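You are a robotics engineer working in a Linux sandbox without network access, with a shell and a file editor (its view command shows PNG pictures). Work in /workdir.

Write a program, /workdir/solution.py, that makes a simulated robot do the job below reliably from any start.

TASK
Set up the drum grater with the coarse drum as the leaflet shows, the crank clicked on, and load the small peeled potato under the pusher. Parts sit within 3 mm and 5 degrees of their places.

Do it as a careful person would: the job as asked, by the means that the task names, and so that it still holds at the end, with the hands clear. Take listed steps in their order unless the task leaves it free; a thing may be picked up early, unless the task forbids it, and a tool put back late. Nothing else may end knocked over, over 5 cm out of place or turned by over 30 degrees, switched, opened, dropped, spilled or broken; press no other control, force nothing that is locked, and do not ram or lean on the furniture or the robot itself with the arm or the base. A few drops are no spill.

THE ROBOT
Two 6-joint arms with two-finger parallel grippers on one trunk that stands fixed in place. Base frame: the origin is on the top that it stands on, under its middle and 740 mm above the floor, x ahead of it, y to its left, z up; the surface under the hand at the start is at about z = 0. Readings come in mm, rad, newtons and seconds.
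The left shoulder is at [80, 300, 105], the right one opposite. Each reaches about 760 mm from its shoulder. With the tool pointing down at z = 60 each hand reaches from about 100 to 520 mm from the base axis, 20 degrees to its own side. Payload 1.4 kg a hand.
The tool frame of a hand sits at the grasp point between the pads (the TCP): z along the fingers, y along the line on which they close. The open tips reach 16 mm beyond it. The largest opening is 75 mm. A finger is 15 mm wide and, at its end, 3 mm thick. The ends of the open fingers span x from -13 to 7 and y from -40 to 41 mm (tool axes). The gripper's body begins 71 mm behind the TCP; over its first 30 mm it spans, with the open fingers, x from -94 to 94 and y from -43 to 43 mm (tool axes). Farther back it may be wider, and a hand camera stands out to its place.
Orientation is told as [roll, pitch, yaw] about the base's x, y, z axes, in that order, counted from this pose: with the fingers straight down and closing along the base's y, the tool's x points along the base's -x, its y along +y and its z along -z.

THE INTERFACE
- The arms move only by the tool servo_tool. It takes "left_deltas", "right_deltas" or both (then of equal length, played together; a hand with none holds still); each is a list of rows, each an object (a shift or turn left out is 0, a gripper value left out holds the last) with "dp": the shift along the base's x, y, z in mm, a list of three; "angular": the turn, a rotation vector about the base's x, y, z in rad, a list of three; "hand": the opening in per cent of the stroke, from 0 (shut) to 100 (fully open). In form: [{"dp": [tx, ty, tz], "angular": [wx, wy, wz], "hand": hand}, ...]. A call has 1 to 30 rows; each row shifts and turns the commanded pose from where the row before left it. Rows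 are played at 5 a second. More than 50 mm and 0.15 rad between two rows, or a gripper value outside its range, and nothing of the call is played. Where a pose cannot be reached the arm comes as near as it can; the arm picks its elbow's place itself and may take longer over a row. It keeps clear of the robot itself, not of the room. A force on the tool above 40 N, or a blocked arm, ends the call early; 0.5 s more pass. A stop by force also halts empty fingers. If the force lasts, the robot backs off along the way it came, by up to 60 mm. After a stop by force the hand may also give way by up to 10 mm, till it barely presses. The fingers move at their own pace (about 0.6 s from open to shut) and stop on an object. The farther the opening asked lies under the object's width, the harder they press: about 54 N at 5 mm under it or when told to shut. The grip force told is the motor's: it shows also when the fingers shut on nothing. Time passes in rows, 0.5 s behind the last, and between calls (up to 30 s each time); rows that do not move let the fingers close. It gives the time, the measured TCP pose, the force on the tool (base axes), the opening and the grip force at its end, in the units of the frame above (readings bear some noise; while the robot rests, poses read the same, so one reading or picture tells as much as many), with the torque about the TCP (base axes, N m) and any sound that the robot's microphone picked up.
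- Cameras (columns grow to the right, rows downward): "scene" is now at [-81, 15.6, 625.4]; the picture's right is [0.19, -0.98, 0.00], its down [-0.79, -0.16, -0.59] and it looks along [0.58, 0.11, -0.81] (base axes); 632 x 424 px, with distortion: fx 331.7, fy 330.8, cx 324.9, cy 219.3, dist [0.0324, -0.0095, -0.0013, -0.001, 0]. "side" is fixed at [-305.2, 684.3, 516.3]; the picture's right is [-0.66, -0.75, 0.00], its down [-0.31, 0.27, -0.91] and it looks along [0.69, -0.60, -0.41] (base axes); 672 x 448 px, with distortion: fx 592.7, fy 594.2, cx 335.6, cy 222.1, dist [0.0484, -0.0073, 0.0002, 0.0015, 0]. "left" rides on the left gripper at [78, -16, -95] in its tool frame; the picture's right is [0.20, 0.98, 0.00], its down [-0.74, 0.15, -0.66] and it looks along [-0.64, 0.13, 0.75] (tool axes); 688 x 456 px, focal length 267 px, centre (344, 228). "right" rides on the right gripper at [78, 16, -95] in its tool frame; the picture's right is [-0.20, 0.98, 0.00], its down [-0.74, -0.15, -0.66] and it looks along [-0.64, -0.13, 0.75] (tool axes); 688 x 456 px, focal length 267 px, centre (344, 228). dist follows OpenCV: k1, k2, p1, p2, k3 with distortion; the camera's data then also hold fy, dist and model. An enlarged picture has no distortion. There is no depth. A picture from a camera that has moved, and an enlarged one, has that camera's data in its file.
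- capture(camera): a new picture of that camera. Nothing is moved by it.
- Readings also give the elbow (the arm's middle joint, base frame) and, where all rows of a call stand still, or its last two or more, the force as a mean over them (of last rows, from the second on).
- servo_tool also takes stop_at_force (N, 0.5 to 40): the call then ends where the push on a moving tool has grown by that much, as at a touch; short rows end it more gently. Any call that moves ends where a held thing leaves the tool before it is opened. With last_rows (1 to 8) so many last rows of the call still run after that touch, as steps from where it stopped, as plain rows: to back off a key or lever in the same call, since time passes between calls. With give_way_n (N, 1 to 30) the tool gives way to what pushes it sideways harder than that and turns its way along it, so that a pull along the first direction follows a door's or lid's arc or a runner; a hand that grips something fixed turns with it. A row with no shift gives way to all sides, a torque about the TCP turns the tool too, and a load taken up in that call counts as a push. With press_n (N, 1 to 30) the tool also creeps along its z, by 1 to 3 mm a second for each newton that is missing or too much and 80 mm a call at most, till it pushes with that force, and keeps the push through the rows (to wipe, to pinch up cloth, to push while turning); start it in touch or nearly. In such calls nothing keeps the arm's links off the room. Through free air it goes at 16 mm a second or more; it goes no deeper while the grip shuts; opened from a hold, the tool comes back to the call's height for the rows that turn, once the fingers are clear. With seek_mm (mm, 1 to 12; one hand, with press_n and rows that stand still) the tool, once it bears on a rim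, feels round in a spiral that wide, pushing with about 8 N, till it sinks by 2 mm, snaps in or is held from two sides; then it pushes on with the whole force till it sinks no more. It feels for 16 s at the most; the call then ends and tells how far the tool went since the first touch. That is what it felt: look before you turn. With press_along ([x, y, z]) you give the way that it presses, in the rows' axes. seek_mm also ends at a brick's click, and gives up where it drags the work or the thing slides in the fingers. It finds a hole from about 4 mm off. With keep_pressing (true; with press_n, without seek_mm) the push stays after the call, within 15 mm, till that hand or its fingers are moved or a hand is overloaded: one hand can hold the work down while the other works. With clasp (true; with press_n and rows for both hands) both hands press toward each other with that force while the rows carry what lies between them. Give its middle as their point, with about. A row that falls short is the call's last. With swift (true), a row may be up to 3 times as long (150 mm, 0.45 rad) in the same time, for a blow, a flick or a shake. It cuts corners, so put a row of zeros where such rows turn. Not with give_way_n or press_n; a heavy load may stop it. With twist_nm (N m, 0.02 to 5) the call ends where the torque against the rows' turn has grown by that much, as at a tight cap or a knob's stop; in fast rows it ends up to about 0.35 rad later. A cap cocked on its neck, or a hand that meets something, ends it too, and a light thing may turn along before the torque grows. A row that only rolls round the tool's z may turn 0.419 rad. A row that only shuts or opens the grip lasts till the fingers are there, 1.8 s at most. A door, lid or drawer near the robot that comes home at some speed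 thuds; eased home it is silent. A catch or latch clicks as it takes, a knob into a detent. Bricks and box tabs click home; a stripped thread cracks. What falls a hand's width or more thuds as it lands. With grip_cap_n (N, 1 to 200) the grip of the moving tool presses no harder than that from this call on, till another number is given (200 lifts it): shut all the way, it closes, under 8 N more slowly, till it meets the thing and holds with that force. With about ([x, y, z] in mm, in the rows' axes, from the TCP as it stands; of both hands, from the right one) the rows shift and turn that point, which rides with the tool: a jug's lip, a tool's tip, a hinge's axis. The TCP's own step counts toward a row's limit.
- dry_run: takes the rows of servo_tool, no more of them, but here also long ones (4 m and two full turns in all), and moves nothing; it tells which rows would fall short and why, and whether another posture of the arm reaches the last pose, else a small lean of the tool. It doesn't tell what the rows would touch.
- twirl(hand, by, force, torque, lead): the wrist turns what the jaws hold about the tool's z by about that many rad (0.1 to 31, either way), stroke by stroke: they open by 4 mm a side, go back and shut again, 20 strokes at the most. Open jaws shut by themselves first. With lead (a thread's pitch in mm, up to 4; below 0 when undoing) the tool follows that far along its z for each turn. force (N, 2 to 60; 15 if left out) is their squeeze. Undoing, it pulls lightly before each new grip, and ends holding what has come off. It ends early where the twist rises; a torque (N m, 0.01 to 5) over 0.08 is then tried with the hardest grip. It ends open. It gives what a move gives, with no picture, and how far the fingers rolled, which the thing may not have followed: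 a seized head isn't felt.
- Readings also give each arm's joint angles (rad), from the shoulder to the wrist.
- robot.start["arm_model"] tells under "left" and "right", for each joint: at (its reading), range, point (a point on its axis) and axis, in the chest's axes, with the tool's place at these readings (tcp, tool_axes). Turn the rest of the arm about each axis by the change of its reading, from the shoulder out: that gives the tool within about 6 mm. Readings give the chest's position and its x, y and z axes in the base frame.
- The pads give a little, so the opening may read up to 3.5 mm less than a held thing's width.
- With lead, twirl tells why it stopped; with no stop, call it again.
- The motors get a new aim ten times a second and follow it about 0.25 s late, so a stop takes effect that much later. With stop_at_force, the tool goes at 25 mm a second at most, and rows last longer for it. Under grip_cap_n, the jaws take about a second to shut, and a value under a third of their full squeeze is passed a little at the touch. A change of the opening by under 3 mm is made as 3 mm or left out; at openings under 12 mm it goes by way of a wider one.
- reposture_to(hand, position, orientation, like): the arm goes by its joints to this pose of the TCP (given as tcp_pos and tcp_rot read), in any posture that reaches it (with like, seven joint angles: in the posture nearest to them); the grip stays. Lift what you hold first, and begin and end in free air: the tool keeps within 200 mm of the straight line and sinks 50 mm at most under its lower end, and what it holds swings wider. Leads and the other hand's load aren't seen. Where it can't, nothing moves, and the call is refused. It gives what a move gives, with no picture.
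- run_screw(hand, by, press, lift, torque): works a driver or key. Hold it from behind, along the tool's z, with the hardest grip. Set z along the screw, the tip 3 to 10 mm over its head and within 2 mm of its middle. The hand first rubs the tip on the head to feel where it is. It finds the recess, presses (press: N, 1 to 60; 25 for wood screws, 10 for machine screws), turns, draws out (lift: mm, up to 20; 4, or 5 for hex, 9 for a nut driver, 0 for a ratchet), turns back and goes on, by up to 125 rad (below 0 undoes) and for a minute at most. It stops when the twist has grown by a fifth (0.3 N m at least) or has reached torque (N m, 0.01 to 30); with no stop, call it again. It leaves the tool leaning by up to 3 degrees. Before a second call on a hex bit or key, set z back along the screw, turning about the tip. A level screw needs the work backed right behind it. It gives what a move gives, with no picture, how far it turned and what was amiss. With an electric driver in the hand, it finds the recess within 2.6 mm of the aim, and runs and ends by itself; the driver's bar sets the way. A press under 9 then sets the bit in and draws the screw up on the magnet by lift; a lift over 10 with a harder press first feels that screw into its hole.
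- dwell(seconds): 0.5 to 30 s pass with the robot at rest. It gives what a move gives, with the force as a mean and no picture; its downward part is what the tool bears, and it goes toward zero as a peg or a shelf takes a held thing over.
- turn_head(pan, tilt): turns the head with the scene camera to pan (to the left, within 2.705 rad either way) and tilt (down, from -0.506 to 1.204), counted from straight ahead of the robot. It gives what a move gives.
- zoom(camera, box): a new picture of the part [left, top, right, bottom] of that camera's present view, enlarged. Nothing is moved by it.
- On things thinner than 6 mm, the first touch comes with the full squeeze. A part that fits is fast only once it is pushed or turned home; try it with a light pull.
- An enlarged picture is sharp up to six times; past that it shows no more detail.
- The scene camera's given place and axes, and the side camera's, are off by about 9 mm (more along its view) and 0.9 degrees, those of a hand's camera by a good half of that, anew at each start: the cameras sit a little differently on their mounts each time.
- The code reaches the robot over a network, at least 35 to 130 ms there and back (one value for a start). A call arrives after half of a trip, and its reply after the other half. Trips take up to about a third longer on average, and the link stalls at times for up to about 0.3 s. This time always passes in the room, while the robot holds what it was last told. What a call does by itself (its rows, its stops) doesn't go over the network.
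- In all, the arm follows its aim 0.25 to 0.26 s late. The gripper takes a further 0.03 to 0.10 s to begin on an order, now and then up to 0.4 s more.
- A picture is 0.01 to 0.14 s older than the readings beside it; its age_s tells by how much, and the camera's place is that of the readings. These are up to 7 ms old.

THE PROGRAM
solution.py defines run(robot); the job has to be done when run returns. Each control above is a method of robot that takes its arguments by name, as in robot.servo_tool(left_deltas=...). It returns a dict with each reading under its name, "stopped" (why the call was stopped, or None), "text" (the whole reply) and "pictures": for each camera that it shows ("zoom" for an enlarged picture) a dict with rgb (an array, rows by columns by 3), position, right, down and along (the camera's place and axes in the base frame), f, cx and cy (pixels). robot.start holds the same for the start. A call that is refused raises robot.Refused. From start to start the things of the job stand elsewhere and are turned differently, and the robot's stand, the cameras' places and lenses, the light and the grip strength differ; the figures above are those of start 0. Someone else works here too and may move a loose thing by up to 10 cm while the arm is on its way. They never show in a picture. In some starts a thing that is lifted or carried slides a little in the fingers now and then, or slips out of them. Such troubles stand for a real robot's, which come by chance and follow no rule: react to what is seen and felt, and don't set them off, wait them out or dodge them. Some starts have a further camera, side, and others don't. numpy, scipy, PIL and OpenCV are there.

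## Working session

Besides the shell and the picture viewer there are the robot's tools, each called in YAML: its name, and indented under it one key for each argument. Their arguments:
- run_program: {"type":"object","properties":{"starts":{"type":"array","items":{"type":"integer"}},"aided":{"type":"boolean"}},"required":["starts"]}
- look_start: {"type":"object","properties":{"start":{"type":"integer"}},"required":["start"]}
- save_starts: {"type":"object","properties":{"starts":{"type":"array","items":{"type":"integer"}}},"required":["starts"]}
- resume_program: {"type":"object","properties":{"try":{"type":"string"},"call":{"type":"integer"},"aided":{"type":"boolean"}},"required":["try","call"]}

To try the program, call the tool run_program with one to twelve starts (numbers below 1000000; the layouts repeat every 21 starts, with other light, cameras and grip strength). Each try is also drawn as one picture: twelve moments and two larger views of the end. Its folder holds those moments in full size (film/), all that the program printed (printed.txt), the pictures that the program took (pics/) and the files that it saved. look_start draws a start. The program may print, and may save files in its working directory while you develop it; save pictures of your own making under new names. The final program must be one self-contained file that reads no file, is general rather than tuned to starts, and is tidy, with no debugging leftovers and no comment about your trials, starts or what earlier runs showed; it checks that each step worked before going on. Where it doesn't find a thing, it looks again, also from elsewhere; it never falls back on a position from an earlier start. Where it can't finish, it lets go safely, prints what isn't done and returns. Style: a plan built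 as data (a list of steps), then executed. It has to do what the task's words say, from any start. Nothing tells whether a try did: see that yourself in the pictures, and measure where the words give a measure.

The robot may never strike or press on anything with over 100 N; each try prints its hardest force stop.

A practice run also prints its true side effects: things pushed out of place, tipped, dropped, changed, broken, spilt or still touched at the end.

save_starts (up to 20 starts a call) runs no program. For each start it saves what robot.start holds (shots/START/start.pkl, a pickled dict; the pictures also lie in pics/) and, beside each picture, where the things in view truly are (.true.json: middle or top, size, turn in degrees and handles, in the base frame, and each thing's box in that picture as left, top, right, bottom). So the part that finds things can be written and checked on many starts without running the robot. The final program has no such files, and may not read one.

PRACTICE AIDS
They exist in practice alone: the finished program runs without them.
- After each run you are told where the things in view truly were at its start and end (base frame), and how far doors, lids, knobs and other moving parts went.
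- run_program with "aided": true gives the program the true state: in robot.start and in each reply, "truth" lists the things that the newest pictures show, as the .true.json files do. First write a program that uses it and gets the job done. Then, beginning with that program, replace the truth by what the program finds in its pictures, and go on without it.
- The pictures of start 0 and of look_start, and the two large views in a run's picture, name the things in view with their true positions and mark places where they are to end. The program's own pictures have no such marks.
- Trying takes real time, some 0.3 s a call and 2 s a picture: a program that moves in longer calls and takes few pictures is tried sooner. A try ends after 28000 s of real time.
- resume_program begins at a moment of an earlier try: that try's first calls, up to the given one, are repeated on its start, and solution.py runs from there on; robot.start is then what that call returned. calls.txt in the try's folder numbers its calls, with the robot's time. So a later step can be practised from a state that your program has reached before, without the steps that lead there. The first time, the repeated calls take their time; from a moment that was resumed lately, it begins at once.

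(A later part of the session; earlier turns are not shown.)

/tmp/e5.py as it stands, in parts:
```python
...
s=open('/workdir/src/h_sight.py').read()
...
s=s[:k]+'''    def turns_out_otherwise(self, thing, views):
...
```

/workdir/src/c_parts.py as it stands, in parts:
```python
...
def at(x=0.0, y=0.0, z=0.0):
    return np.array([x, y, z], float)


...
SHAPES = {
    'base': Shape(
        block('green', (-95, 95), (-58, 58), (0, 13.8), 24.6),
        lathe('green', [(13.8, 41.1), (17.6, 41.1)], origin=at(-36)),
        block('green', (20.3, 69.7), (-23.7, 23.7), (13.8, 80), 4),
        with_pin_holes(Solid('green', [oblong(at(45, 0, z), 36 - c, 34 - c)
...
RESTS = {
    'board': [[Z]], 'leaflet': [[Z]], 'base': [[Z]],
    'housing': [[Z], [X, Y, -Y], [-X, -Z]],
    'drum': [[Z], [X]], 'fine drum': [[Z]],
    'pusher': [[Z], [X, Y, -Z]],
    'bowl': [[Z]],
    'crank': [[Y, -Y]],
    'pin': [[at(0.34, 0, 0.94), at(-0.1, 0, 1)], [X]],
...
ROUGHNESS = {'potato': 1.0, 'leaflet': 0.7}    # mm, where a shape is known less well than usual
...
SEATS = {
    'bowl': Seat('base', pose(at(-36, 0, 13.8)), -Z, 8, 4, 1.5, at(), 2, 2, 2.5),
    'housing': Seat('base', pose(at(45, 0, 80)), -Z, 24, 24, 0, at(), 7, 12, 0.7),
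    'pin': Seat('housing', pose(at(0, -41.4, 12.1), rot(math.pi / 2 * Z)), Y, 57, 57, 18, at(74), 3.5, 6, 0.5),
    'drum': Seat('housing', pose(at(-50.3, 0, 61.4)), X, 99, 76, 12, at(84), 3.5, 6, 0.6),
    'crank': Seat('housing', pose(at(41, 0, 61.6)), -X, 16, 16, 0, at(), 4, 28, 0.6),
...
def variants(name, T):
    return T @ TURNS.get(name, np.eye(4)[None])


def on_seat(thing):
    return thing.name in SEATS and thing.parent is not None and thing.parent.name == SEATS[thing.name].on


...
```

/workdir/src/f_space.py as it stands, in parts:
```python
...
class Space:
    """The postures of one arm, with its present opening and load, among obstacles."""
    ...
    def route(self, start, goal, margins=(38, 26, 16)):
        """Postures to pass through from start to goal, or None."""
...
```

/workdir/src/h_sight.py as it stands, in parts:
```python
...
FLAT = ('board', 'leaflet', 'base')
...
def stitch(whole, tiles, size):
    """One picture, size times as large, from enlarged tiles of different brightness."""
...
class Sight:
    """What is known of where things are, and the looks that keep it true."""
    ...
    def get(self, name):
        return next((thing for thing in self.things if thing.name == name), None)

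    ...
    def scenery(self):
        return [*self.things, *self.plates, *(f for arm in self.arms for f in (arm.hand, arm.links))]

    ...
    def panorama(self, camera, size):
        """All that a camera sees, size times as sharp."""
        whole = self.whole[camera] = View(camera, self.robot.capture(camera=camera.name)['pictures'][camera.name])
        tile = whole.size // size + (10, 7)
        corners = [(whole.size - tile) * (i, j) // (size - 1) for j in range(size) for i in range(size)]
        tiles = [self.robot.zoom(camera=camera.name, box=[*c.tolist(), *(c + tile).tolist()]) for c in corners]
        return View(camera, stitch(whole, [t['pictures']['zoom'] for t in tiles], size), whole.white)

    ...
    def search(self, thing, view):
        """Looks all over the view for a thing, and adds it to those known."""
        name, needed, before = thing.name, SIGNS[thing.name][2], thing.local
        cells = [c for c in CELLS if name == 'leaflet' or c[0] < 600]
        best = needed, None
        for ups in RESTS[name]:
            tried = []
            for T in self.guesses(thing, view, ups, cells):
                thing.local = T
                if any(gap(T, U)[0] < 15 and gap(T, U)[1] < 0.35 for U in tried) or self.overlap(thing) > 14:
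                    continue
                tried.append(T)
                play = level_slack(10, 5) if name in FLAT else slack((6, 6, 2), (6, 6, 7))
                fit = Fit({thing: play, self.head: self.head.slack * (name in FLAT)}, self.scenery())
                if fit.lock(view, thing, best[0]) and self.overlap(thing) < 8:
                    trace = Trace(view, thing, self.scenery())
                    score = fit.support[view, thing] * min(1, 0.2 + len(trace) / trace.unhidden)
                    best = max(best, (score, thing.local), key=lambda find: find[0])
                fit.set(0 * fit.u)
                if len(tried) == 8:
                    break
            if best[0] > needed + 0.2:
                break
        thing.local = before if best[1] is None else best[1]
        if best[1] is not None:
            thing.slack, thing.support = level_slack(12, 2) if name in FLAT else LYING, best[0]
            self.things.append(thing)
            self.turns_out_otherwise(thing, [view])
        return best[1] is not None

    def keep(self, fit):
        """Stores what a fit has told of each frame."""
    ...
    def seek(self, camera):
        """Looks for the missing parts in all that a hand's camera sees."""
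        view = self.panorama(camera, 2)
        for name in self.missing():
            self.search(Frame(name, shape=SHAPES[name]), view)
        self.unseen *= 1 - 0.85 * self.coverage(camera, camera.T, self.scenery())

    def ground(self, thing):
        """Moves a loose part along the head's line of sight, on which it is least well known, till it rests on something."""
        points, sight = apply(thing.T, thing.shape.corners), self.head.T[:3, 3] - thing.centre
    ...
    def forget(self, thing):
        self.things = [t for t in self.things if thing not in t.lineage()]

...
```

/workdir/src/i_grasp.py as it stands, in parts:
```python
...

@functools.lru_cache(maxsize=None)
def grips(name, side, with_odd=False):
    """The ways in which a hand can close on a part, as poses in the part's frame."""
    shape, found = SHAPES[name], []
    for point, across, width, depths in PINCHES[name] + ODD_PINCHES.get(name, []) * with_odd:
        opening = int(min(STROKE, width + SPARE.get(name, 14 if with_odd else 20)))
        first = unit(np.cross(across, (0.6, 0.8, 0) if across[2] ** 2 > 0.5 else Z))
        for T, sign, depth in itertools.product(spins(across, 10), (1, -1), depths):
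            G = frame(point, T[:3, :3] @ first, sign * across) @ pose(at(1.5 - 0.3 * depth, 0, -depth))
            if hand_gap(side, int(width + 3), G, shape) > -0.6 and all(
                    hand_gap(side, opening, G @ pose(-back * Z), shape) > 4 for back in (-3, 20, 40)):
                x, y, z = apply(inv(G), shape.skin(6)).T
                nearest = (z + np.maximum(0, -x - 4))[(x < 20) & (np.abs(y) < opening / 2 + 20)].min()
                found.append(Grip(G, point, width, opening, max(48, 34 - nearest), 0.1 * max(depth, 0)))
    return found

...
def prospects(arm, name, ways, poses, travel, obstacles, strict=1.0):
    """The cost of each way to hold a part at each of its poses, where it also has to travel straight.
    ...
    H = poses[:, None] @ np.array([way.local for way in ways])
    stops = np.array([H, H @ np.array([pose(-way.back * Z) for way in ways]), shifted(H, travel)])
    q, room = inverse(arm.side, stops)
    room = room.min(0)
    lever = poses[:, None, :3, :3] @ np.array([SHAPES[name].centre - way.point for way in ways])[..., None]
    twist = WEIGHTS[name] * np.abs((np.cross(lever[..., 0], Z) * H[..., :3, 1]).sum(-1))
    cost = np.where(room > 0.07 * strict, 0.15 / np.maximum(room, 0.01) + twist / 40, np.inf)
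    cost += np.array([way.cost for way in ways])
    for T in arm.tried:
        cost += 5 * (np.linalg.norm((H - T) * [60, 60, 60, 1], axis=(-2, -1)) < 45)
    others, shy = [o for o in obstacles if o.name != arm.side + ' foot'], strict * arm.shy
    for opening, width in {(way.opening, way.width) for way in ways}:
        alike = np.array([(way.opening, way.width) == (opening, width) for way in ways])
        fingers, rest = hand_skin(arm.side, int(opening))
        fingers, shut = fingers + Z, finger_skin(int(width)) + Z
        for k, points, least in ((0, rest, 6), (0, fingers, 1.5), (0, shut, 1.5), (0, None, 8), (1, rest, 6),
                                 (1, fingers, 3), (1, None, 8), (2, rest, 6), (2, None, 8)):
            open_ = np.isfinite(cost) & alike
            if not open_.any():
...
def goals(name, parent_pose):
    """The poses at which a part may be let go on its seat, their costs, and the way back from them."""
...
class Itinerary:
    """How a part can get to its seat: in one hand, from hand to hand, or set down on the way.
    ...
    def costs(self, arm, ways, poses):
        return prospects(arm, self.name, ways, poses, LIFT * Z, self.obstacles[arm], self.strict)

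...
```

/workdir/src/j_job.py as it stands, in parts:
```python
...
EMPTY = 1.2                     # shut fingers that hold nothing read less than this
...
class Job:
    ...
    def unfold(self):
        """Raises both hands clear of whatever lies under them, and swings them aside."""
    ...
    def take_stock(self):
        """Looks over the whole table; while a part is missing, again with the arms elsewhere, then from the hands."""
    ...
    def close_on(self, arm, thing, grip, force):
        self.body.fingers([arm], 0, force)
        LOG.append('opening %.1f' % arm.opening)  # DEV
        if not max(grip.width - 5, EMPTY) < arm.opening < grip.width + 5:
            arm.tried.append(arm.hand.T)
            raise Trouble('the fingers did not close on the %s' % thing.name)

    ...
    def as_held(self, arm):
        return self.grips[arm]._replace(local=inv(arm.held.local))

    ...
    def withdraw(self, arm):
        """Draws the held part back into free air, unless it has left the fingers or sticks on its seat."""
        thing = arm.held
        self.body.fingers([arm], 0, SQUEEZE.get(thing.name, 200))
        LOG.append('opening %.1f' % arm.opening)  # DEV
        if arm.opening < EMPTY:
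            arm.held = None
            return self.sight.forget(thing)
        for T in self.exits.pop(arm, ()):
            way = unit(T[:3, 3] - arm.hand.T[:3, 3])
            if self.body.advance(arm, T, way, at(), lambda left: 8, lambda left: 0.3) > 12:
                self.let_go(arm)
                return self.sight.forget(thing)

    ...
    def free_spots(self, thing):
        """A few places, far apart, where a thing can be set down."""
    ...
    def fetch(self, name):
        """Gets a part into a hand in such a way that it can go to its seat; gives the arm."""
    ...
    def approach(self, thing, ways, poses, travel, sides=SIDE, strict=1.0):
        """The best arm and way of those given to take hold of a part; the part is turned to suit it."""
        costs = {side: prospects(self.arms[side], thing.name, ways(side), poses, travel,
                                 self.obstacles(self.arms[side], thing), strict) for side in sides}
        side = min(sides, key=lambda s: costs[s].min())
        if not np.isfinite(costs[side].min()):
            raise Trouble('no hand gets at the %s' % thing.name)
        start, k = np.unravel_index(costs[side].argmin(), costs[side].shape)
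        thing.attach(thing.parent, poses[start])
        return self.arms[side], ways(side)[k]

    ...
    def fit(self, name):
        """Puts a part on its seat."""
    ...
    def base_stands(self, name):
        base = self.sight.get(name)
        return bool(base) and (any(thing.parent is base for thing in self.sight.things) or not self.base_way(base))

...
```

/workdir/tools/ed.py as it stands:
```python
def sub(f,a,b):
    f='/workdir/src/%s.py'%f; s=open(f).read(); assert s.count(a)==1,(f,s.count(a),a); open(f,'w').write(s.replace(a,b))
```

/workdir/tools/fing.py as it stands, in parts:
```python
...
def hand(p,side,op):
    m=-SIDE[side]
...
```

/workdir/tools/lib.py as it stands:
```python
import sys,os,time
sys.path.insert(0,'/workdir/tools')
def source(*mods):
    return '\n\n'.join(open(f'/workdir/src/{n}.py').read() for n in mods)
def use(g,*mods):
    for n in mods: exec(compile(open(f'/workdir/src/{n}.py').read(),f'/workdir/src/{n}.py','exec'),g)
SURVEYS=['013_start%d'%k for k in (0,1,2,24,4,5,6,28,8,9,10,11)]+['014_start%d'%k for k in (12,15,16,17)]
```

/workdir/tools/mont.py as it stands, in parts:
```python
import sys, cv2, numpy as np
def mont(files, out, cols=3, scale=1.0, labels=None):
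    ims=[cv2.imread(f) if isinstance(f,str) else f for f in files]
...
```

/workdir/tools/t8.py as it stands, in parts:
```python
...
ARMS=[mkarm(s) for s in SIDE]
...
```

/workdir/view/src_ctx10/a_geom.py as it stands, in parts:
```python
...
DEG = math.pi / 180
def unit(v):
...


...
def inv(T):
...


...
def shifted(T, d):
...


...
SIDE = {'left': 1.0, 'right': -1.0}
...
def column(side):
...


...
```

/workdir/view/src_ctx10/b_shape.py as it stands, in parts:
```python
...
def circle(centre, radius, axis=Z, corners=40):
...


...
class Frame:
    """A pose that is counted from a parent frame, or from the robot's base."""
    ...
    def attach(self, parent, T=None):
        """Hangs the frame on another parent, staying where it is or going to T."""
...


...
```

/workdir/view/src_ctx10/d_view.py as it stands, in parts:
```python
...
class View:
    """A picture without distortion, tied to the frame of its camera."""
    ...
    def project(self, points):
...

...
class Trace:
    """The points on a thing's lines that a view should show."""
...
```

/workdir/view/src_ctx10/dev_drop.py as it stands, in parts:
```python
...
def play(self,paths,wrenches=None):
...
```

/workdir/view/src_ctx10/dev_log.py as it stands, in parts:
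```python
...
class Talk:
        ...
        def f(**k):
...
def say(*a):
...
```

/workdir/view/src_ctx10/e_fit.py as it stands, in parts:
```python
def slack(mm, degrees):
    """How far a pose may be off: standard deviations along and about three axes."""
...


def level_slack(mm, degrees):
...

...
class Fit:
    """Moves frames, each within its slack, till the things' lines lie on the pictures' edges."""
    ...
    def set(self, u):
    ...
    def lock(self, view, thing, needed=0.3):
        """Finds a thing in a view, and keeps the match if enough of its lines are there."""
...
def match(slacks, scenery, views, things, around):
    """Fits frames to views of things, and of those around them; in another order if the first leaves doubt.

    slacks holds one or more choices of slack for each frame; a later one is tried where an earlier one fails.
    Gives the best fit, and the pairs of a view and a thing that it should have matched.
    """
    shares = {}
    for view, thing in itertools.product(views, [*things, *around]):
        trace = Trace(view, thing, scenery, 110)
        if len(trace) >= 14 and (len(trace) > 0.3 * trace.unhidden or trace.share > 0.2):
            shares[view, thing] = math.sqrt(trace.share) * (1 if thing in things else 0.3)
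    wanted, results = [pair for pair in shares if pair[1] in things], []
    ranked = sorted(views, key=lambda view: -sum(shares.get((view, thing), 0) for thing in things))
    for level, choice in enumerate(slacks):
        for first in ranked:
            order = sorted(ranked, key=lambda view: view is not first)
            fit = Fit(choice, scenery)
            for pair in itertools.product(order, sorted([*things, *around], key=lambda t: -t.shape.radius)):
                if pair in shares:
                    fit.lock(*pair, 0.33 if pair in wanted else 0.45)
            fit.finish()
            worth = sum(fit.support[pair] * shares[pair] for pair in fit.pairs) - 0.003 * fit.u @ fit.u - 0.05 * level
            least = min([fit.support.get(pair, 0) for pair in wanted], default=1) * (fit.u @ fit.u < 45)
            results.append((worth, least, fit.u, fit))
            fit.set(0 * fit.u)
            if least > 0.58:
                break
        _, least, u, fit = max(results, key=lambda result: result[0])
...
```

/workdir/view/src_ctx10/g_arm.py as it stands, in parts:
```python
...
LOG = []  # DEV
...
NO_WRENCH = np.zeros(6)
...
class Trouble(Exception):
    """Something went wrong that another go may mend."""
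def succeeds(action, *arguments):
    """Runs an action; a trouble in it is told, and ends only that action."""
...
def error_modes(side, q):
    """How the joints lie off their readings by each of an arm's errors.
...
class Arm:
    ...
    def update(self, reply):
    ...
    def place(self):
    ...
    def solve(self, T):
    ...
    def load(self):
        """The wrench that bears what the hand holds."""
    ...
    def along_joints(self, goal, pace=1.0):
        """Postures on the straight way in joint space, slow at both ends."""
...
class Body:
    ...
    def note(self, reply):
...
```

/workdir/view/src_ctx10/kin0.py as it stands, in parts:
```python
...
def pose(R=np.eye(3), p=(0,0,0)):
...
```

View /workdir/view/m.jpg

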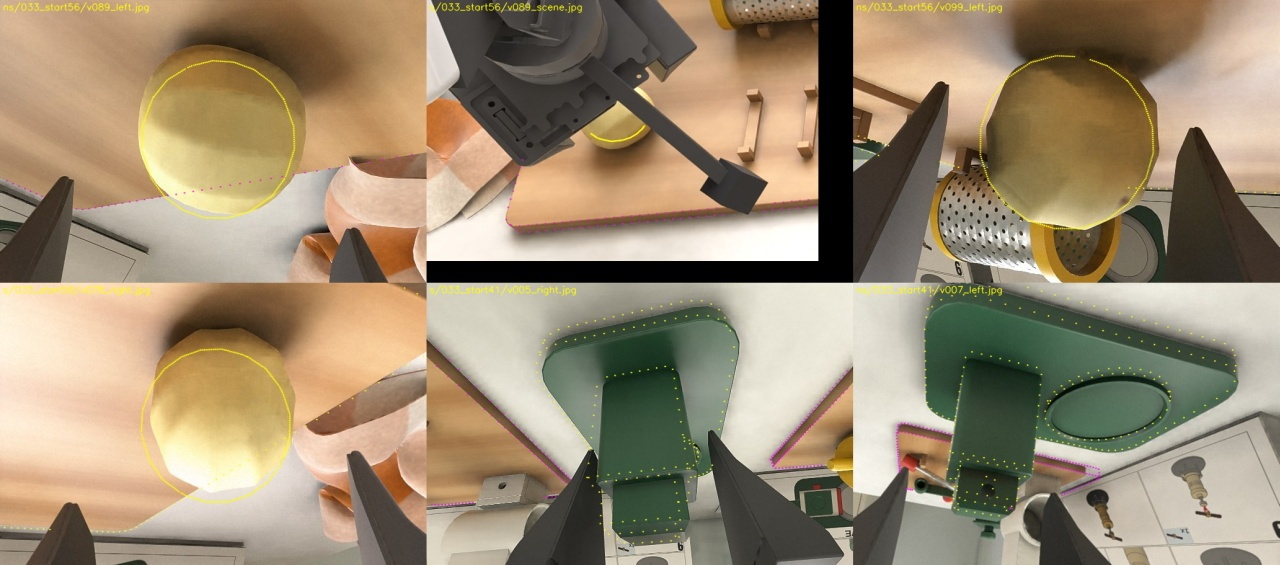

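```bash
cd /workdir/tools; export OMP_NUM_THREADS=1; grep -B1 'is not where it was' ../runs/02[89]_*/log.txt ../runs/03[013]_*/log.txt | grep '\] look' | sed 's#../runs/##; s#/log.txt-.*look # #' | cut -c1-110 > /tmp/bad.txt; cat /tmp/bad.txt
python - <<'E'
from ed import sub
sub('e_fit',"""            for pair in itertools.product(order, sorted([*things, *around], key=lambda t: -t.shape.radius)):
                if pair in shares:
                    fit.lock(*pair, 0.33 if pair in wanted else 0.45)""",
"""            for pair in itertools.product(order, sorted([*things, *around], key=lambda t: rank(t, level))):
                if pair in shares:
                    fit.lock(*pair, 0.45 if pair not in wanted else 0.22 if pair[1].name in ROUGHNESS else 0.33)""")
sub('e_fit',"""    shares = {}
    for view, thing in itertools.product(views, [*things, *around]):""","""    def rank(thing, level):
        return level > 0 and thing not in things, -thing.shape.radius

    shares = {}
    for view, thing in itertools.product(views, [*things, *around]):""")
E
echo; cut -d' ' -f1,2 /tmp/bad.txt | xargs -P2 -L1 sh -c 'echo $0 $(python rl.py $0 $1)'
```

```text
028_start8 82 s:boa92,cra0 r:cra1 | cra 0.0/0.0
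029_start47 77 s:boa83,hou88,cra57 r:boa70,cra3 | cra 39.2/25.8
029_start47 115 r:boa37,pus0 | pus 0.0/0.0
029_start47 117 r:boa31,pus0 | pus 0.0/0.0
029_start47 119 r:boa35,pus1 | pus 0.0/0.0
029_start47 121 r:boa36,pus1 | pus 0.0/0.0
029_start47 123 r:boa39,pus1 | pus 0.0/0.0
029_start47 125 s:boa93 r:pus4 | pus 0.0/0.0
029_start54 97 s:boa80,pus0 r:pus3 | pus 0.0/0.0
030_start45 64 s:boa88,cra5 r:cra7 | cra 0.0/0.0
030_start51 6 s:boa59,bas55 l:boa66,boa86,bas6 | bas 3.7/0.9
030_start51 81 l:pot28 | pot 0.0/0.0
030_start57 51 s:boa82,bas56,hou68,bow70,pin74 r:bas55,hou19,bow23,pin24 | pin 3.6/4.4
031_start13 83 s:boa92,cra0 r:cra0 | cra 0.0/0.0
031_start14 18 s:bow3 r:bow11 | bow 0.0/0.0
031_start19 174 s:boa84,pot31 l:pot30 | pot 0.0/0.0
033_start41 5 s:boa58,boa81,bas60 r:boa84,boa81,bas-45 | bas 4.8/1.2
033_start41 7 s:boa54,boa91,bas57 l:boa64,bas13 | bas 2.3/2.2
033_start41 87 s:boa92,cra0 r:boa75,cra0 | cra 4.3/1.3
033_start41 104 s:cra0 r:cra0 | cra 0.0/0.0
033_start55 103 s:boa58,pus38,cra76 r:boa51,pus2 | pus 20.5/19.2
033_start56 89 s:boa83,pot28 l:boa53,pot30 | pot 1.3/0.2
033_start56 99 s:boa85,pot56 l:pot28 | pot 0.5/0.0
033_start58 78 r:boa30,pot30 | pot 0.0/0.0

028_start8 82 s:boa92,cra0 r:cra0 | u2 0 cra 0.0/0.0 1.3s
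029_start47 77 s:cra57,boa84,hou88 r:cra5,boa70 | u2 21 cra 39.8/25.8 2.1s
029_start47 115 r:boa37,pus0 | u2 0 pus 0.0/0.0 0.7s
029_start47 117 r:boa33,pus0 | u2 0 pus 0.0/0.0 0.7s
029_start47 119 r:boa38,pus1 | u2 0 pus 0.0/0.0 0.6s
029_start47 121 r:boa34,pus1 | u2 0 pus 0.0/0.0 0.6s
029_start47 123 r:boa36,pus1 | u2 0 pus 0.0/0.0 0.7s
029_start47 125 s:boa93 r:pus4 | u2 0 pus 0.0/0.0 0.9s
029_start54 97 s:boa80,pus-1 r:pus4 | u2 1 pus 0.0/0.0 1.3s
030_start45 64 s:boa87,cra4 r:cra7 | u2 0 cra 0.0/0.0 1.5s
030_start51 6 s:bas53,boa59 l:bas59,boa63,boa86 | u2 2 bas 4.8/0.9 1.6s
030_start51 81 l:pot26 | u2 2 pot 2.7/0.4 0.5s
030_start57 51 s:pin75,boa85,bas20,hou24,bow30 r:pin72,bas44,hou88,bow80 | u2 38 pin 8.2/2.0 1.6s
031_start13 83 s:boa91,cra0 r:cra0 | u2 0 cra 0.0/0.0 1.4s
031_start14 18 s:bow3 r:bow12 | u2 0 bow 0.0/0.0 1.2s
031_start19 174 s:boa84,pot18 l:pot29 | u2 3 pot 4.4/0.1 1.3s
033_start41 7 s:bas60,boa55,boa90 l:bas71,boa62 | u2 2 bas 2.9/1.0 1.2s
033_start41 5 s:bas56,boa50,boa93 r:bas55,boa81,boa73 | u2 1 bas 0.4/0.3 1.4s
033_start41 104 s:cra0 r:cra0 | u2 0 cra 0.0/0.0 1.1s
033_start41 87 s:boa92,cra0 r:boa76,cra0 | u2 8 cra 4.4/1.3 2.0s
033_start55 103 s:boa53,pus16,cra76 r:boa37,pus15 | u2 2 pus 0.0/0.0 2.1s
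033_start56 89 s:boa83,pot30 l:boa52,pot31 | u2 3 pot 5.5/0.2 1.5s
033_start58 78 r:boa30,pot26 | u2 1 pot 3.9/0.3 0.6s
033_start56 99 s:boa85,pot57 l:pot26 | u2 1 pot 0.8/0.2 1.3s
```

```bash
cd /workdir/tools; export OMP_NUM_THREADS=1; python - <<'E'
from ed import sub
sub('c_parts',"""    'crank': [[Y, -Y]],""","""    'crank': [[Y, -Y], [at(0.93, 0, 0.36), at(-0.86, 0, -0.51)]],""")
sub('c_parts',"""def on_seat(thing):""","""@functools.lru_cache(maxsize=None)
def leanings(name):
    \"\"\"More directions of a part that can point up, where it leans on something else.\"\"\"
    known, found = [unit(up) for ups in RESTS[name] for up in ups], []
    directions = unit(np.random.default_rng(1).normal(size=(600, 3)))
    while name in ('bowl', 'pin', 'drum', 'crank', 'pusher'):
        alike = np.concatenate([variants(name, np.eye(4))[:, :3, :3] @ up for up in known + found])
        nearest = (directions @ alike.T).max(1)
        if nearest.min() > math.cos(22 * DEG):
            break
        found.append(directions[nearest.argmin()])
    return found


def on_seat(thing):""")
sub('h_sight',"""        for ups in RESTS[name]:
            tried = []""","""        for ups, doubt in [*((ups, 0) for ups in RESTS[name]), (leanings(name), 0.08)]:
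            tried = []""")
sub('h_sight',"""                play = level_slack(10, 5) if name in FLAT else slack((6, 6, 2), (6, 6, 7))
""","""                play = level_slack(10, 5) if name in FLAT else slack((6, 6, 2), 10 if doubt else (6, 6, 7))
""")
sub('h_sight',"""min(1, 0.2 + len(trace) / trace.unhidden)
""","""min(1, 0.2 + len(trace) / trace.unhidden) - doubt
""")
sub('h_sight',"""        view = self.panorama(camera, 2)
""","""        view = self.panorama(camera, 2)
        fit = Fit({camera.parent: camera.parent.slack}, self.scenery())
        for thing in sorted(self.things, key=lambda t: -t.shape.radius):
            fit.lock(view, thing, 0.45)
        self.keep(fit)
        LOG.append(' '.join('%s%d' % (t.name[:3], 100 * s) for (_, t), s in fit.support.items()))  # DEV
""")
sub('i_grasp',"""    for T in arm.tried:
        cost += 5 * (np.linalg.norm((H - T) * [60, 60, 60, 1], axis=(-2, -1)) < 45)
""","""    failures = sum(np.linalg.norm((H - T) * [60, 60, 60, 1], axis=(-2, -1)) < 45 for T in arm.tried)
    cost += np.where(failures < 3, 5 * failures, np.inf)
""")
sub('j_job',"""        if not max(grip.width - 5, EMPTY) < arm.opening < grip.width + 5:
""","""        leeway = 11 if arm.tried else 5
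        if not max(grip.width - leeway, EMPTY) < arm.opening < min(grip.width + leeway, grip.opening - 2):
""")
sub('j_job',"""            arm.held = None
            return self.sight.forget(thing)
        for T""","""            arm.held, arm.tried = None, []
            return self.sight.forget(thing)
        for T""")
sub('j_job',"""        if not np.isfinite(costs[side].min()):
            raise Trouble('no hand gets""","""        if not np.isfinite(costs[side].min()):
            for arm in self.arms.values():
                arm.tried = []
            raise Trouble('no hand gets""")
E
cat > ../src/dev_d2.py <<'E'
ORDER=['crank','pusher','pin','drum','housing','crank','bowl','potato','pin','pusher','drum','housing']
TRUE={'crank':'grater crank','pusher':'potato pusher','pin':'locking pin','drum':'coarse grating drum','housing':'grater housing','bowl':'small steel bowl','potato':'small peeled potato'}
GONE=set(); LIMIT=2400; EACH=2
_missing=Sight.missing
Sight.missing=lambda self:[n for n in _missing(self) if n not in GONE and n in WANT]
WANT=set(['base',*SEATS])
def parent_pose(job,name):
    T=job.sight['base'].T
    return T if SEATS[name].on=='base' else T@SEATS['housing'].local
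def itinerary(self,thing,strict):
    obstacles={arm:self.obstacles(arm,thing) for arm in self.arms.values()}
    return Itinerary(thing,parent_pose(self,thing.name),obstacles,lambda:self.free_spots(thing),strict)
Job.itinerary=itinerary
def drop(job,arm,rng):
    thing=arm.held; ends,extra,back=goals(thing.name,parent_pose(job,thing.name))
    cost=prospects(arm,thing.name,[job.as_held(arm)],ends,back,job.obstacles(arm),0.3)[:,0]+extra
    q=arm.solve(shifted(ends[cost.argmin()],back)@inv(thing.local))
    path=Space(arm,job.obstacles(arm)).route(arm.q,q) or [arm.q]
    left=int(rng.integers(2,22))
    for k,posture in enumerate(path):
        P=arm.along_joints(posture)
        if len(P)<=left and k<len(path)-1: job.body.play({arm:P}); left-=len(P); continue
        rows=[dict(r) for r in arm.rows(P[:min(left+2,int(0.8*len(P))+1)],NO_WRENCH)]
        rows[max(0,len(rows)-2)]['hand']=min(100,(arm.opening+25)/0.75)
        for i in range(0,len(rows),30): job.body.note(job.body.robot.servo_tool(**{arm.side+'_deltas':rows[i:i+30]}))
        break
    say('DROPPED',thing.name,np.round(thing.centre))
    job.body.note(job.body.robot.servo_tool(**{arm.side+'_deltas':[{'hand':100},{},{},{},{}]}))
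    arm.held=None; arm.tried=[]; arm.shy=0; job.sight.forget(thing); job.grips.pop(arm,None); job.exits.pop(arm,None)
def run(robot):
    rng=np.random.default_rng(int(abs(robot.start['left_tcp_pos'][0]*1000+robot.start['right_tcp_pos'][2]*10)))
    job=Job(robot); job.unfold(); job.take_stock()
    if not job.base_stands('base'): succeeds(job.set_base,'base')
    first=int(rng.integers(len(ORDER)))
    for name in (ORDER*3)[first:]:
        if name in GONE: continue
        if robot.t>LIMIT: break
        WANT.clear(); WANT.update(['base',name])
        for k in range(EACH+1):
            t0,got=robot.t,[]
            for n in range(6):
                succeeds(job.take_stock)
                t=robot.truth.get(TRUE[name],{}); th=job.sight.get(name)
                say('TRUTH',name,t.get('middle'),'seen',th and np.round(th.centre),'up',th and np.round(th.T[2,:3],2),th and round(th.support,2))
                if succeeds(job.free_hands,name) and succeeds(lambda:got.append(job.fetch(name))): break
            say('CYCLE',name,k,'tries',n+1,'ok' if got else 'FAILED','%.0fs'%(robot.t-t0))
            if not got: GONE.add(name); break
            if k<EACH: succeeds(drop,job,got[0],rng)
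            else: job.goes=0; succeeds(job.set_aside,got[0])
print=lambda *a:None
E
cat > t35.py <<'E'
from t8 import *
for n in SEATS: print(n,len(leanings(n)),np.round(leanings(n)[:4],1).tolist())
E
python t35.py; python -c "
import json;print(json.load(open('/workdir/shots/0/pics/000_scene.true.json'))[:1] if isinstance(json.load(open('/workdir/shots/0/pics/000_scene.true.json')),list) else list(json.load(open('/workdir/shots/0/pics/000_scene.true.json')).items())[:2])" | cut -c1-500; cat t27.py
```

```text
bowl 6 [[0.0, 0.0, -1.0], [0.6, 0.8, 0.0], [0.5, -0.5, -0.7], [-0.5, 0.5, 0.7]]
housing 0 []
pin 3 [[-1.0, -0.0, 0.2], [-0.7, 0.7, 0.3], [0.8, 0.5, -0.3]]
drum 5 [[-1.0, -0.0, 0.2], [0.7, -0.1, 0.7], [-0.6, 0.2, 0.7], [0.4, -0.1, 0.9]]
crank 46 [[-0.4, -0.0, 0.9], [0.4, -0.0, -0.9], [-0.8, 0.5, 0.3], [-0.8, -0.6, 0.3]]
potato 0 []
pusher 22 [[0.6, -0.6, -0.6], [0.6, -0.6, 0.6], [-0.6, -0.6, 0.6], [-0.6, -0.5, -0.6]]
[('time_s', 0.0), ('things', [{'name': 'drum grater base', 'centre': [289.0, 38.0, 52.0], 'size': [190.0, 116.0, 104.0], 'yaw': 10.0, 'tilt': 0, 'foot_top_z': [0.0, 104.0], 'box': [321, 197, 378, 288]}, {'name': 'small steel bowl', 'centre': [406.0, 346.0, 35.0], 'size': [100.0, 100.0, 48.0], 'yaw': -90.0, 'tilt': 0, 'foot_top_z': [10.0, 59.0], 'box': [207, 158, 251, 197]}, {'name': 'grater housing', 'centre': [433.0, -146.0, 88.0], 'size': [82.0, 62.0, 156.0], 'yaw': -128.0, 'tilt': 0, 'foot_to
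# look_about offline: which spots are covered
from t22 import *
use(globals(),'j_job')
import types
run,n=sys.argv[1].split(':'); st=pickle.load(open('/workdir/runs/%s/state%03d.pkl'%(run,int(n)),'rb')); th,fixed=state(run,int(n))
job=Job.__new__(Job); job.arms={a.side:a for a in ARMS}; S=job.sight=Sight.__new__(Sight); S.things=th; S.plates=fixed[1:3]; S.cradles={k:f for k,f in zip(st['cradles'],fixed[3:])}; S.arms=ARMS
S.head=Frame('scene',st['head']); mk=lambda c,w,h,f:View(c,{'rgb':np.zeros((h,w,3),np.uint8),'f':f,'cx':w/2,'cy':h/2})
S.whole={S.head:mk(S.head,632,424,331),**{a.camera:mk(a.camera,688,456,267) for a in ARMS}}
S.unseen=1-0.85*S.coverage(S.head,S.head.T,S.scenery())
def show(): print('\n'.join(''.join(' .:*#'[int(v*4.99)] for v in row[::-1]) for row in S.unseen[::-1])); print('-'*41)
def travel(arm,q): arm.keep=arm.read; arm.read=q; arm.place()
job.travel=travel
def seek(c):
    S.unseen*=1-0.85*S.coverage(c,c.T,S.scenery()); print(c.name,np.round(c.T[:3,3]),np.round(c.T[:3,2],2),LOG[-1],'crank',S.coverage(c,c.T,S.scenery())[13,10].round(2))
    a=job.arms[c.name]; a.read=a.keep; a.place()
S.seek=seek; show()
for k in range(4):
    t=time.time(); job.look_about(); print(round(time.time()-t,1))
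show()
```

```bash
cd /workdir/tools; export OMP_NUM_THREADS=1; sed -i "s/t.get('middle')/t.get('centre'),t.get('tilt')/" ../src/dev_d2.py; ls ../runs/033_start41/pics | wc -l; ls ../runs/033_start41/pics | sed -n '1,8p;1300,1312p' | tr '\n' ' '; cat t22.py; sed -n 858,871p ../runs/033_start41/calls.txt | cut -c1-150; cat ../runs/033_start41/pics/$(ls ../runs/033_start41/pics | grep json | sed -n 8p)
```

```text
1172
000_left.json 000_left.png 000_right.json 000_right.png 000_scene.json 000_scene.png 000_side.json 000_side.png from t8 import *
def state(run,n):
    st=pickle.load(open('/workdir/runs/%s/state%03d.pkl'%(run,n),'rb'))
    th=[Frame(k,T,SHAPES[k]) for k,T,p in st['things']]
    return th,[TRUNK]+[Frame(s+' plate',pose(column(s)*[1,1,0]),SHAPES['plate']) for s in SIDE]+[Frame('cradle',T,CRADLES[k]) for k,T in st['cradles'].items()]
if __name__=='__main__':
  name=sys.argv[1]
  for arg in sys.argv[2:]:
    run,n=arg.split(':'); th,fixed=state(run,int(n)); get=lambda k:[t for t in th if t.name==k][0]; thing=get(name)
    obs={s:[t for t in th if t is not thing]+fixed for s in ARMS}
    print(arg,np.round(thing.centre),'x',np.round(thing.T[:3,0],2),'z',np.round(thing.T[:3,2],2),'low %.1f'%apply(thing.T,thing.shape.corners)[:,2].min(),'base',np.round(get('base').T[:3,3]))
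    for arm in ARMS:
        ways=grips(name,arm.side); out=[]
        for strict in (1,0.6,0.2):
            c=prospects(arm,name,ways,variants(name,thing.T),LIFT*Z,obs[arm],strict); out.append('%d/%.1f'%(np.isfinite(c).sum(),c.min()))
        free=prospects(arm,name,ways,variants(name,thing.T),LIFT*Z,[TRUNK],0.2)
        each={o.name:int(np.isfinite(prospects(arm,name,ways,variants(name,thing.T),LIFT*Z,[o],0.2)).sum()) for o in obs[arm]}
        print('  ',arm.side,len(ways),out,'free',np.isfinite(free).sum(),{k:v for k,v in each.items() if v<np.isfinite(free).sum()})
858 1112.5 s servo_tool
859 1114.9 s servo_tool
860 1115.0 s capture
861 1115.1 s zoom
862 1115.2 s zoom
863 1115.2 s zoom
864 1115.3 s zoom
865 1115.4 s zoom
866 1115.5 s zoom
867 1115.6 s zoom
868 1115.7 s zoom
869 1115.7 s zoom
870 1121.7 s servo_tool
871 1123.9 s servo_tool
{"position": [60.7, 472.8, 275.4], "right": [-0.9614, -0.2679, -0.0626], "down": [-0.1768, 0.427, 0.8867], "along": [-0.2108, 0.8637, -0.4579], "f": 555.9, "cx": 357.5, "cy": 170.8, "age_s": 0.047}
```

```bash
cd /workdir/tools; export OMP_NUM_THREADS=1; ls ../runs/033_start41/pics | grep -v json | sed -n '5,16p;$p' | tr '\n' ' '; grep -c 'capture\|zoom' ../runs/033_start41/calls.txt; head -5 ../runs/033_start41/calls.txt; cat > ss.py <<'E'
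# offline search: python ss.py part RUN_startN:stateN ...   (the survey or seek that ended at that state)
from t8 import *
import json,glob
from mont import mont
def pictures(run):
    calls=[l.split() for l in open('/workdir/runs/%s/calls.txt'%run) if l[0].isdigit()]
    files=sorted([f for f in glob.glob('/workdir/runs/%s/pics/*.png'%run) if '/000_' not in f],key=lambda f:int(f.split('/')[-1].split('_')[0]))
    return [(int(c[0]),c[3],f) for c,f in zip([c for c in calls if c[3] in('capture','zoom')],files)]
def pic(f):
    d=json.load(open(f[:-3]+'json')); d['rgb']=cv2.imread(f)[...,::-1].copy(); return d
def setup(run,n):
    st=pickle.load(open('/workdir/runs/%s/state%03d.pkl'%(run,n),'rb')); P=[p for p in pictures(run) if p[0]<=st['call']]
    k=max(i for i,p in enumerate(P) if p[1]=='capture'); name=P[k][2].split('_')[-1][:-4]
    S=Sight.__new__(Sight); S.things=[Frame(a,T,SHAPES[a]) for a,T,p in st['things']]
    for t,(a,T,p) in zip(S.things,st['things']):
        if p and not p.endswith('hand'): t.attach(S[p],T)
    S.plates=[Frame(s+' plate',pose(column(s)*[1,1,0]),SHAPES['plate']) for s in SIDE]; S.arms=ARMS; S.cradles={}
    for a in ARMS:
        q,a.opening,C,_=st['arms'][a.side]; a.read=q; a.errors*=0; a.lash*=0; a.modes=error_modes(a.side,q); a.place(); a.camera.local=inv(a.hand.T)@C
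    S.head=Frame('scene',st['head']); S.head.slack=st['head_slack']
    cam=S.head if name=='scene' else [a for a in ARMS if a.side==name][0].camera
    whole=View(cam,pic(P[k][2])); size=3 if name=='scene' else 2
    return S,View(cam,stitch(whole,[pic(p[2]) for p in P[k+1:k+1+size*size]],size),whole.white)
if __name__=='__main__':
  ims=[]; lab=[]
  for arg in sys.argv[1:]:
    name,run,n=arg.split(':'); S,view=setup(run,int(n)); old=S.get(name); t0=time.time()
    if old: S.forget(old)
    if view.camera is not S.head and not os.environ.get('NOCAL'):
        h=view.camera.parent; fit=Fit({h:h.slack},S.scenery())
        for t in sorted(S.things,key=lambda t:-t.shape.radius): fit.lock(view,t,0.45)
        print('  cal',' '.join('%s%d'%(t.name[:3],100*s) for (_,t),s in fit.support.items()),np.round(fit.u,1))
    th=Frame(name,shape=SHAPES[name]); ok=S.search(th,view)
    print(arg,view.camera.name,'was',old and np.round(old.centre),'now',ok and (np.round(th.centre),np.round(th.T[2,:3],2),round(th.support,2)),'%.0fs'%(time.time()-t0),flush=True)
    im=view.rgb[...,::-1].copy()
    if ok:
        for p in Trace(view,th,S.scenery(),200).pixels: cv2.circle(im,tuple(np.rint(p*16).astype(int).tolist()),8,(255,0,255),-1,cv2.LINE_AA,4)
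        c=np.clip(view.project(th.centre).astype(int)-(140,110),0,view.size-(280,220)); im=im[c[1]:c[1]+220,c[0]:c[0]+280]
    else: im=cv2.resize(im,(280,220),interpolation=cv2.INTER_AREA)
    ims.append(im); lab.append(arg[-12:])
  mont(ims,'/workdir/view/%s.jpg'%os.environ.get('O','a'),min(5,len(ims)),1.2,lab)
E
(O=a python ss.py crank:033_start41:96 crank:033_start41:99 crank:033_start41:103 crank:033_start41:109 crank:033_start41:98 & O=b python ss.py pusher:033_start55:100 pusher:033_start55:102 pusher:033_start55:106 pusher:033_start55:113 pusher:033_start55:94 >/tmp/o; wait; cat /tmp/o); python mont.py /workdir/view/m.jpg 1 1 ../view/a.jpg ../view/b.jpg
```

```text
002_scene.png 003_left.png 004_right.png 009_zoom.png 010_zoom.png 012_zoom.png 013_zoom.png 015_zoom.png 016_zoom.png 017_scene.png 018_zoom.png 019_zoom.png 999_zoom.png 582
1 1.1 s turn_head
2 1.2 s capture
3 1.3 s capture
4 1.4 s capture
5 3.6 s servo_tool
crank:033_start41:96 scene was None now (array([ 408., -443.,   31.]), array([0.94, 0.07, 0.33]), np.float64(0.43)) 13s
  cal lea75 boa50 bas23 bow23 pot70 [ 0.6  0.3 -1.5  1.  -0.2 -0.1]
crank:033_start41:99 right was [ 246. -104.    8.] now False 1s
  cal lea79 lea45 boa10 boa-25 bas14 hou-87 fin35 dru13 bow39 pus10 pin1 [ 0.2 -2.   1.6  0.9  0.8  1. ]
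crank:033_start41:103 left was [ 392. -600.   12.] now False 16s
  cal lea63 lea74 boa36 hou56 fin61 bow0 pot12 [ 0.2 -2.1  2.1  0.9 -0.1  0.2]
crank:033_start41:109 right was None now False 1s
  cal lea76 lea33 boa17 boa14 bas18 hou16 fin39 dru20 bow41 pus26 pin21 [ 0.3 -0.6  0.8  0.4  0.2  0.8]
crank:033_start41:98 left was None now False 16s
pusher:033_start55:100 scene was None now False 0s
  cal lea69 lea40 boa56 boa30 bas44 hou-56 fin48 bow64 cra-48 pin36 [-0.2 -1.9  0.   0.5 -0.6 -0.3]
pusher:033_start55:102 right was [ 479. -218.   32.] now (array([ 476., -218.,   33.]), array([-0.01,  0.12, -0.99]), np.float64(0.63)) 6s
  cal lea73 boa30 bas50 hou61 cra25 pin31 [ 0.6 -0.1  0.3  0.7 -0.2  0.2]
pusher:033_start55:106 right was [ 490. -216.   27.] now (array([ 492., -216.,   27.]), array([-0.  ,  0.62, -0.78]), np.float64(0.58)) 8s
  cal lea70 lea68 boa37 boa8 bas48 hou30 fin27 bow38 cra38 pin5 [ 0.1 -1.4  0.4  0.6 -0.2  0.1]
pusher:033_start55:113 right was [ 494. -219.   41.] now (array([ 491., -216.,   40.]), array([ 0.9 , -0.16,  0.4 ]), np.float64(0.46)) 9s
pusher:033_start55:94 scene was [ 426. -254.   36.] now (array([ 425., -254.,   37.]), array([-0.  ,  1.  ,  0.08]), np.float64(0.62)) 6s
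```

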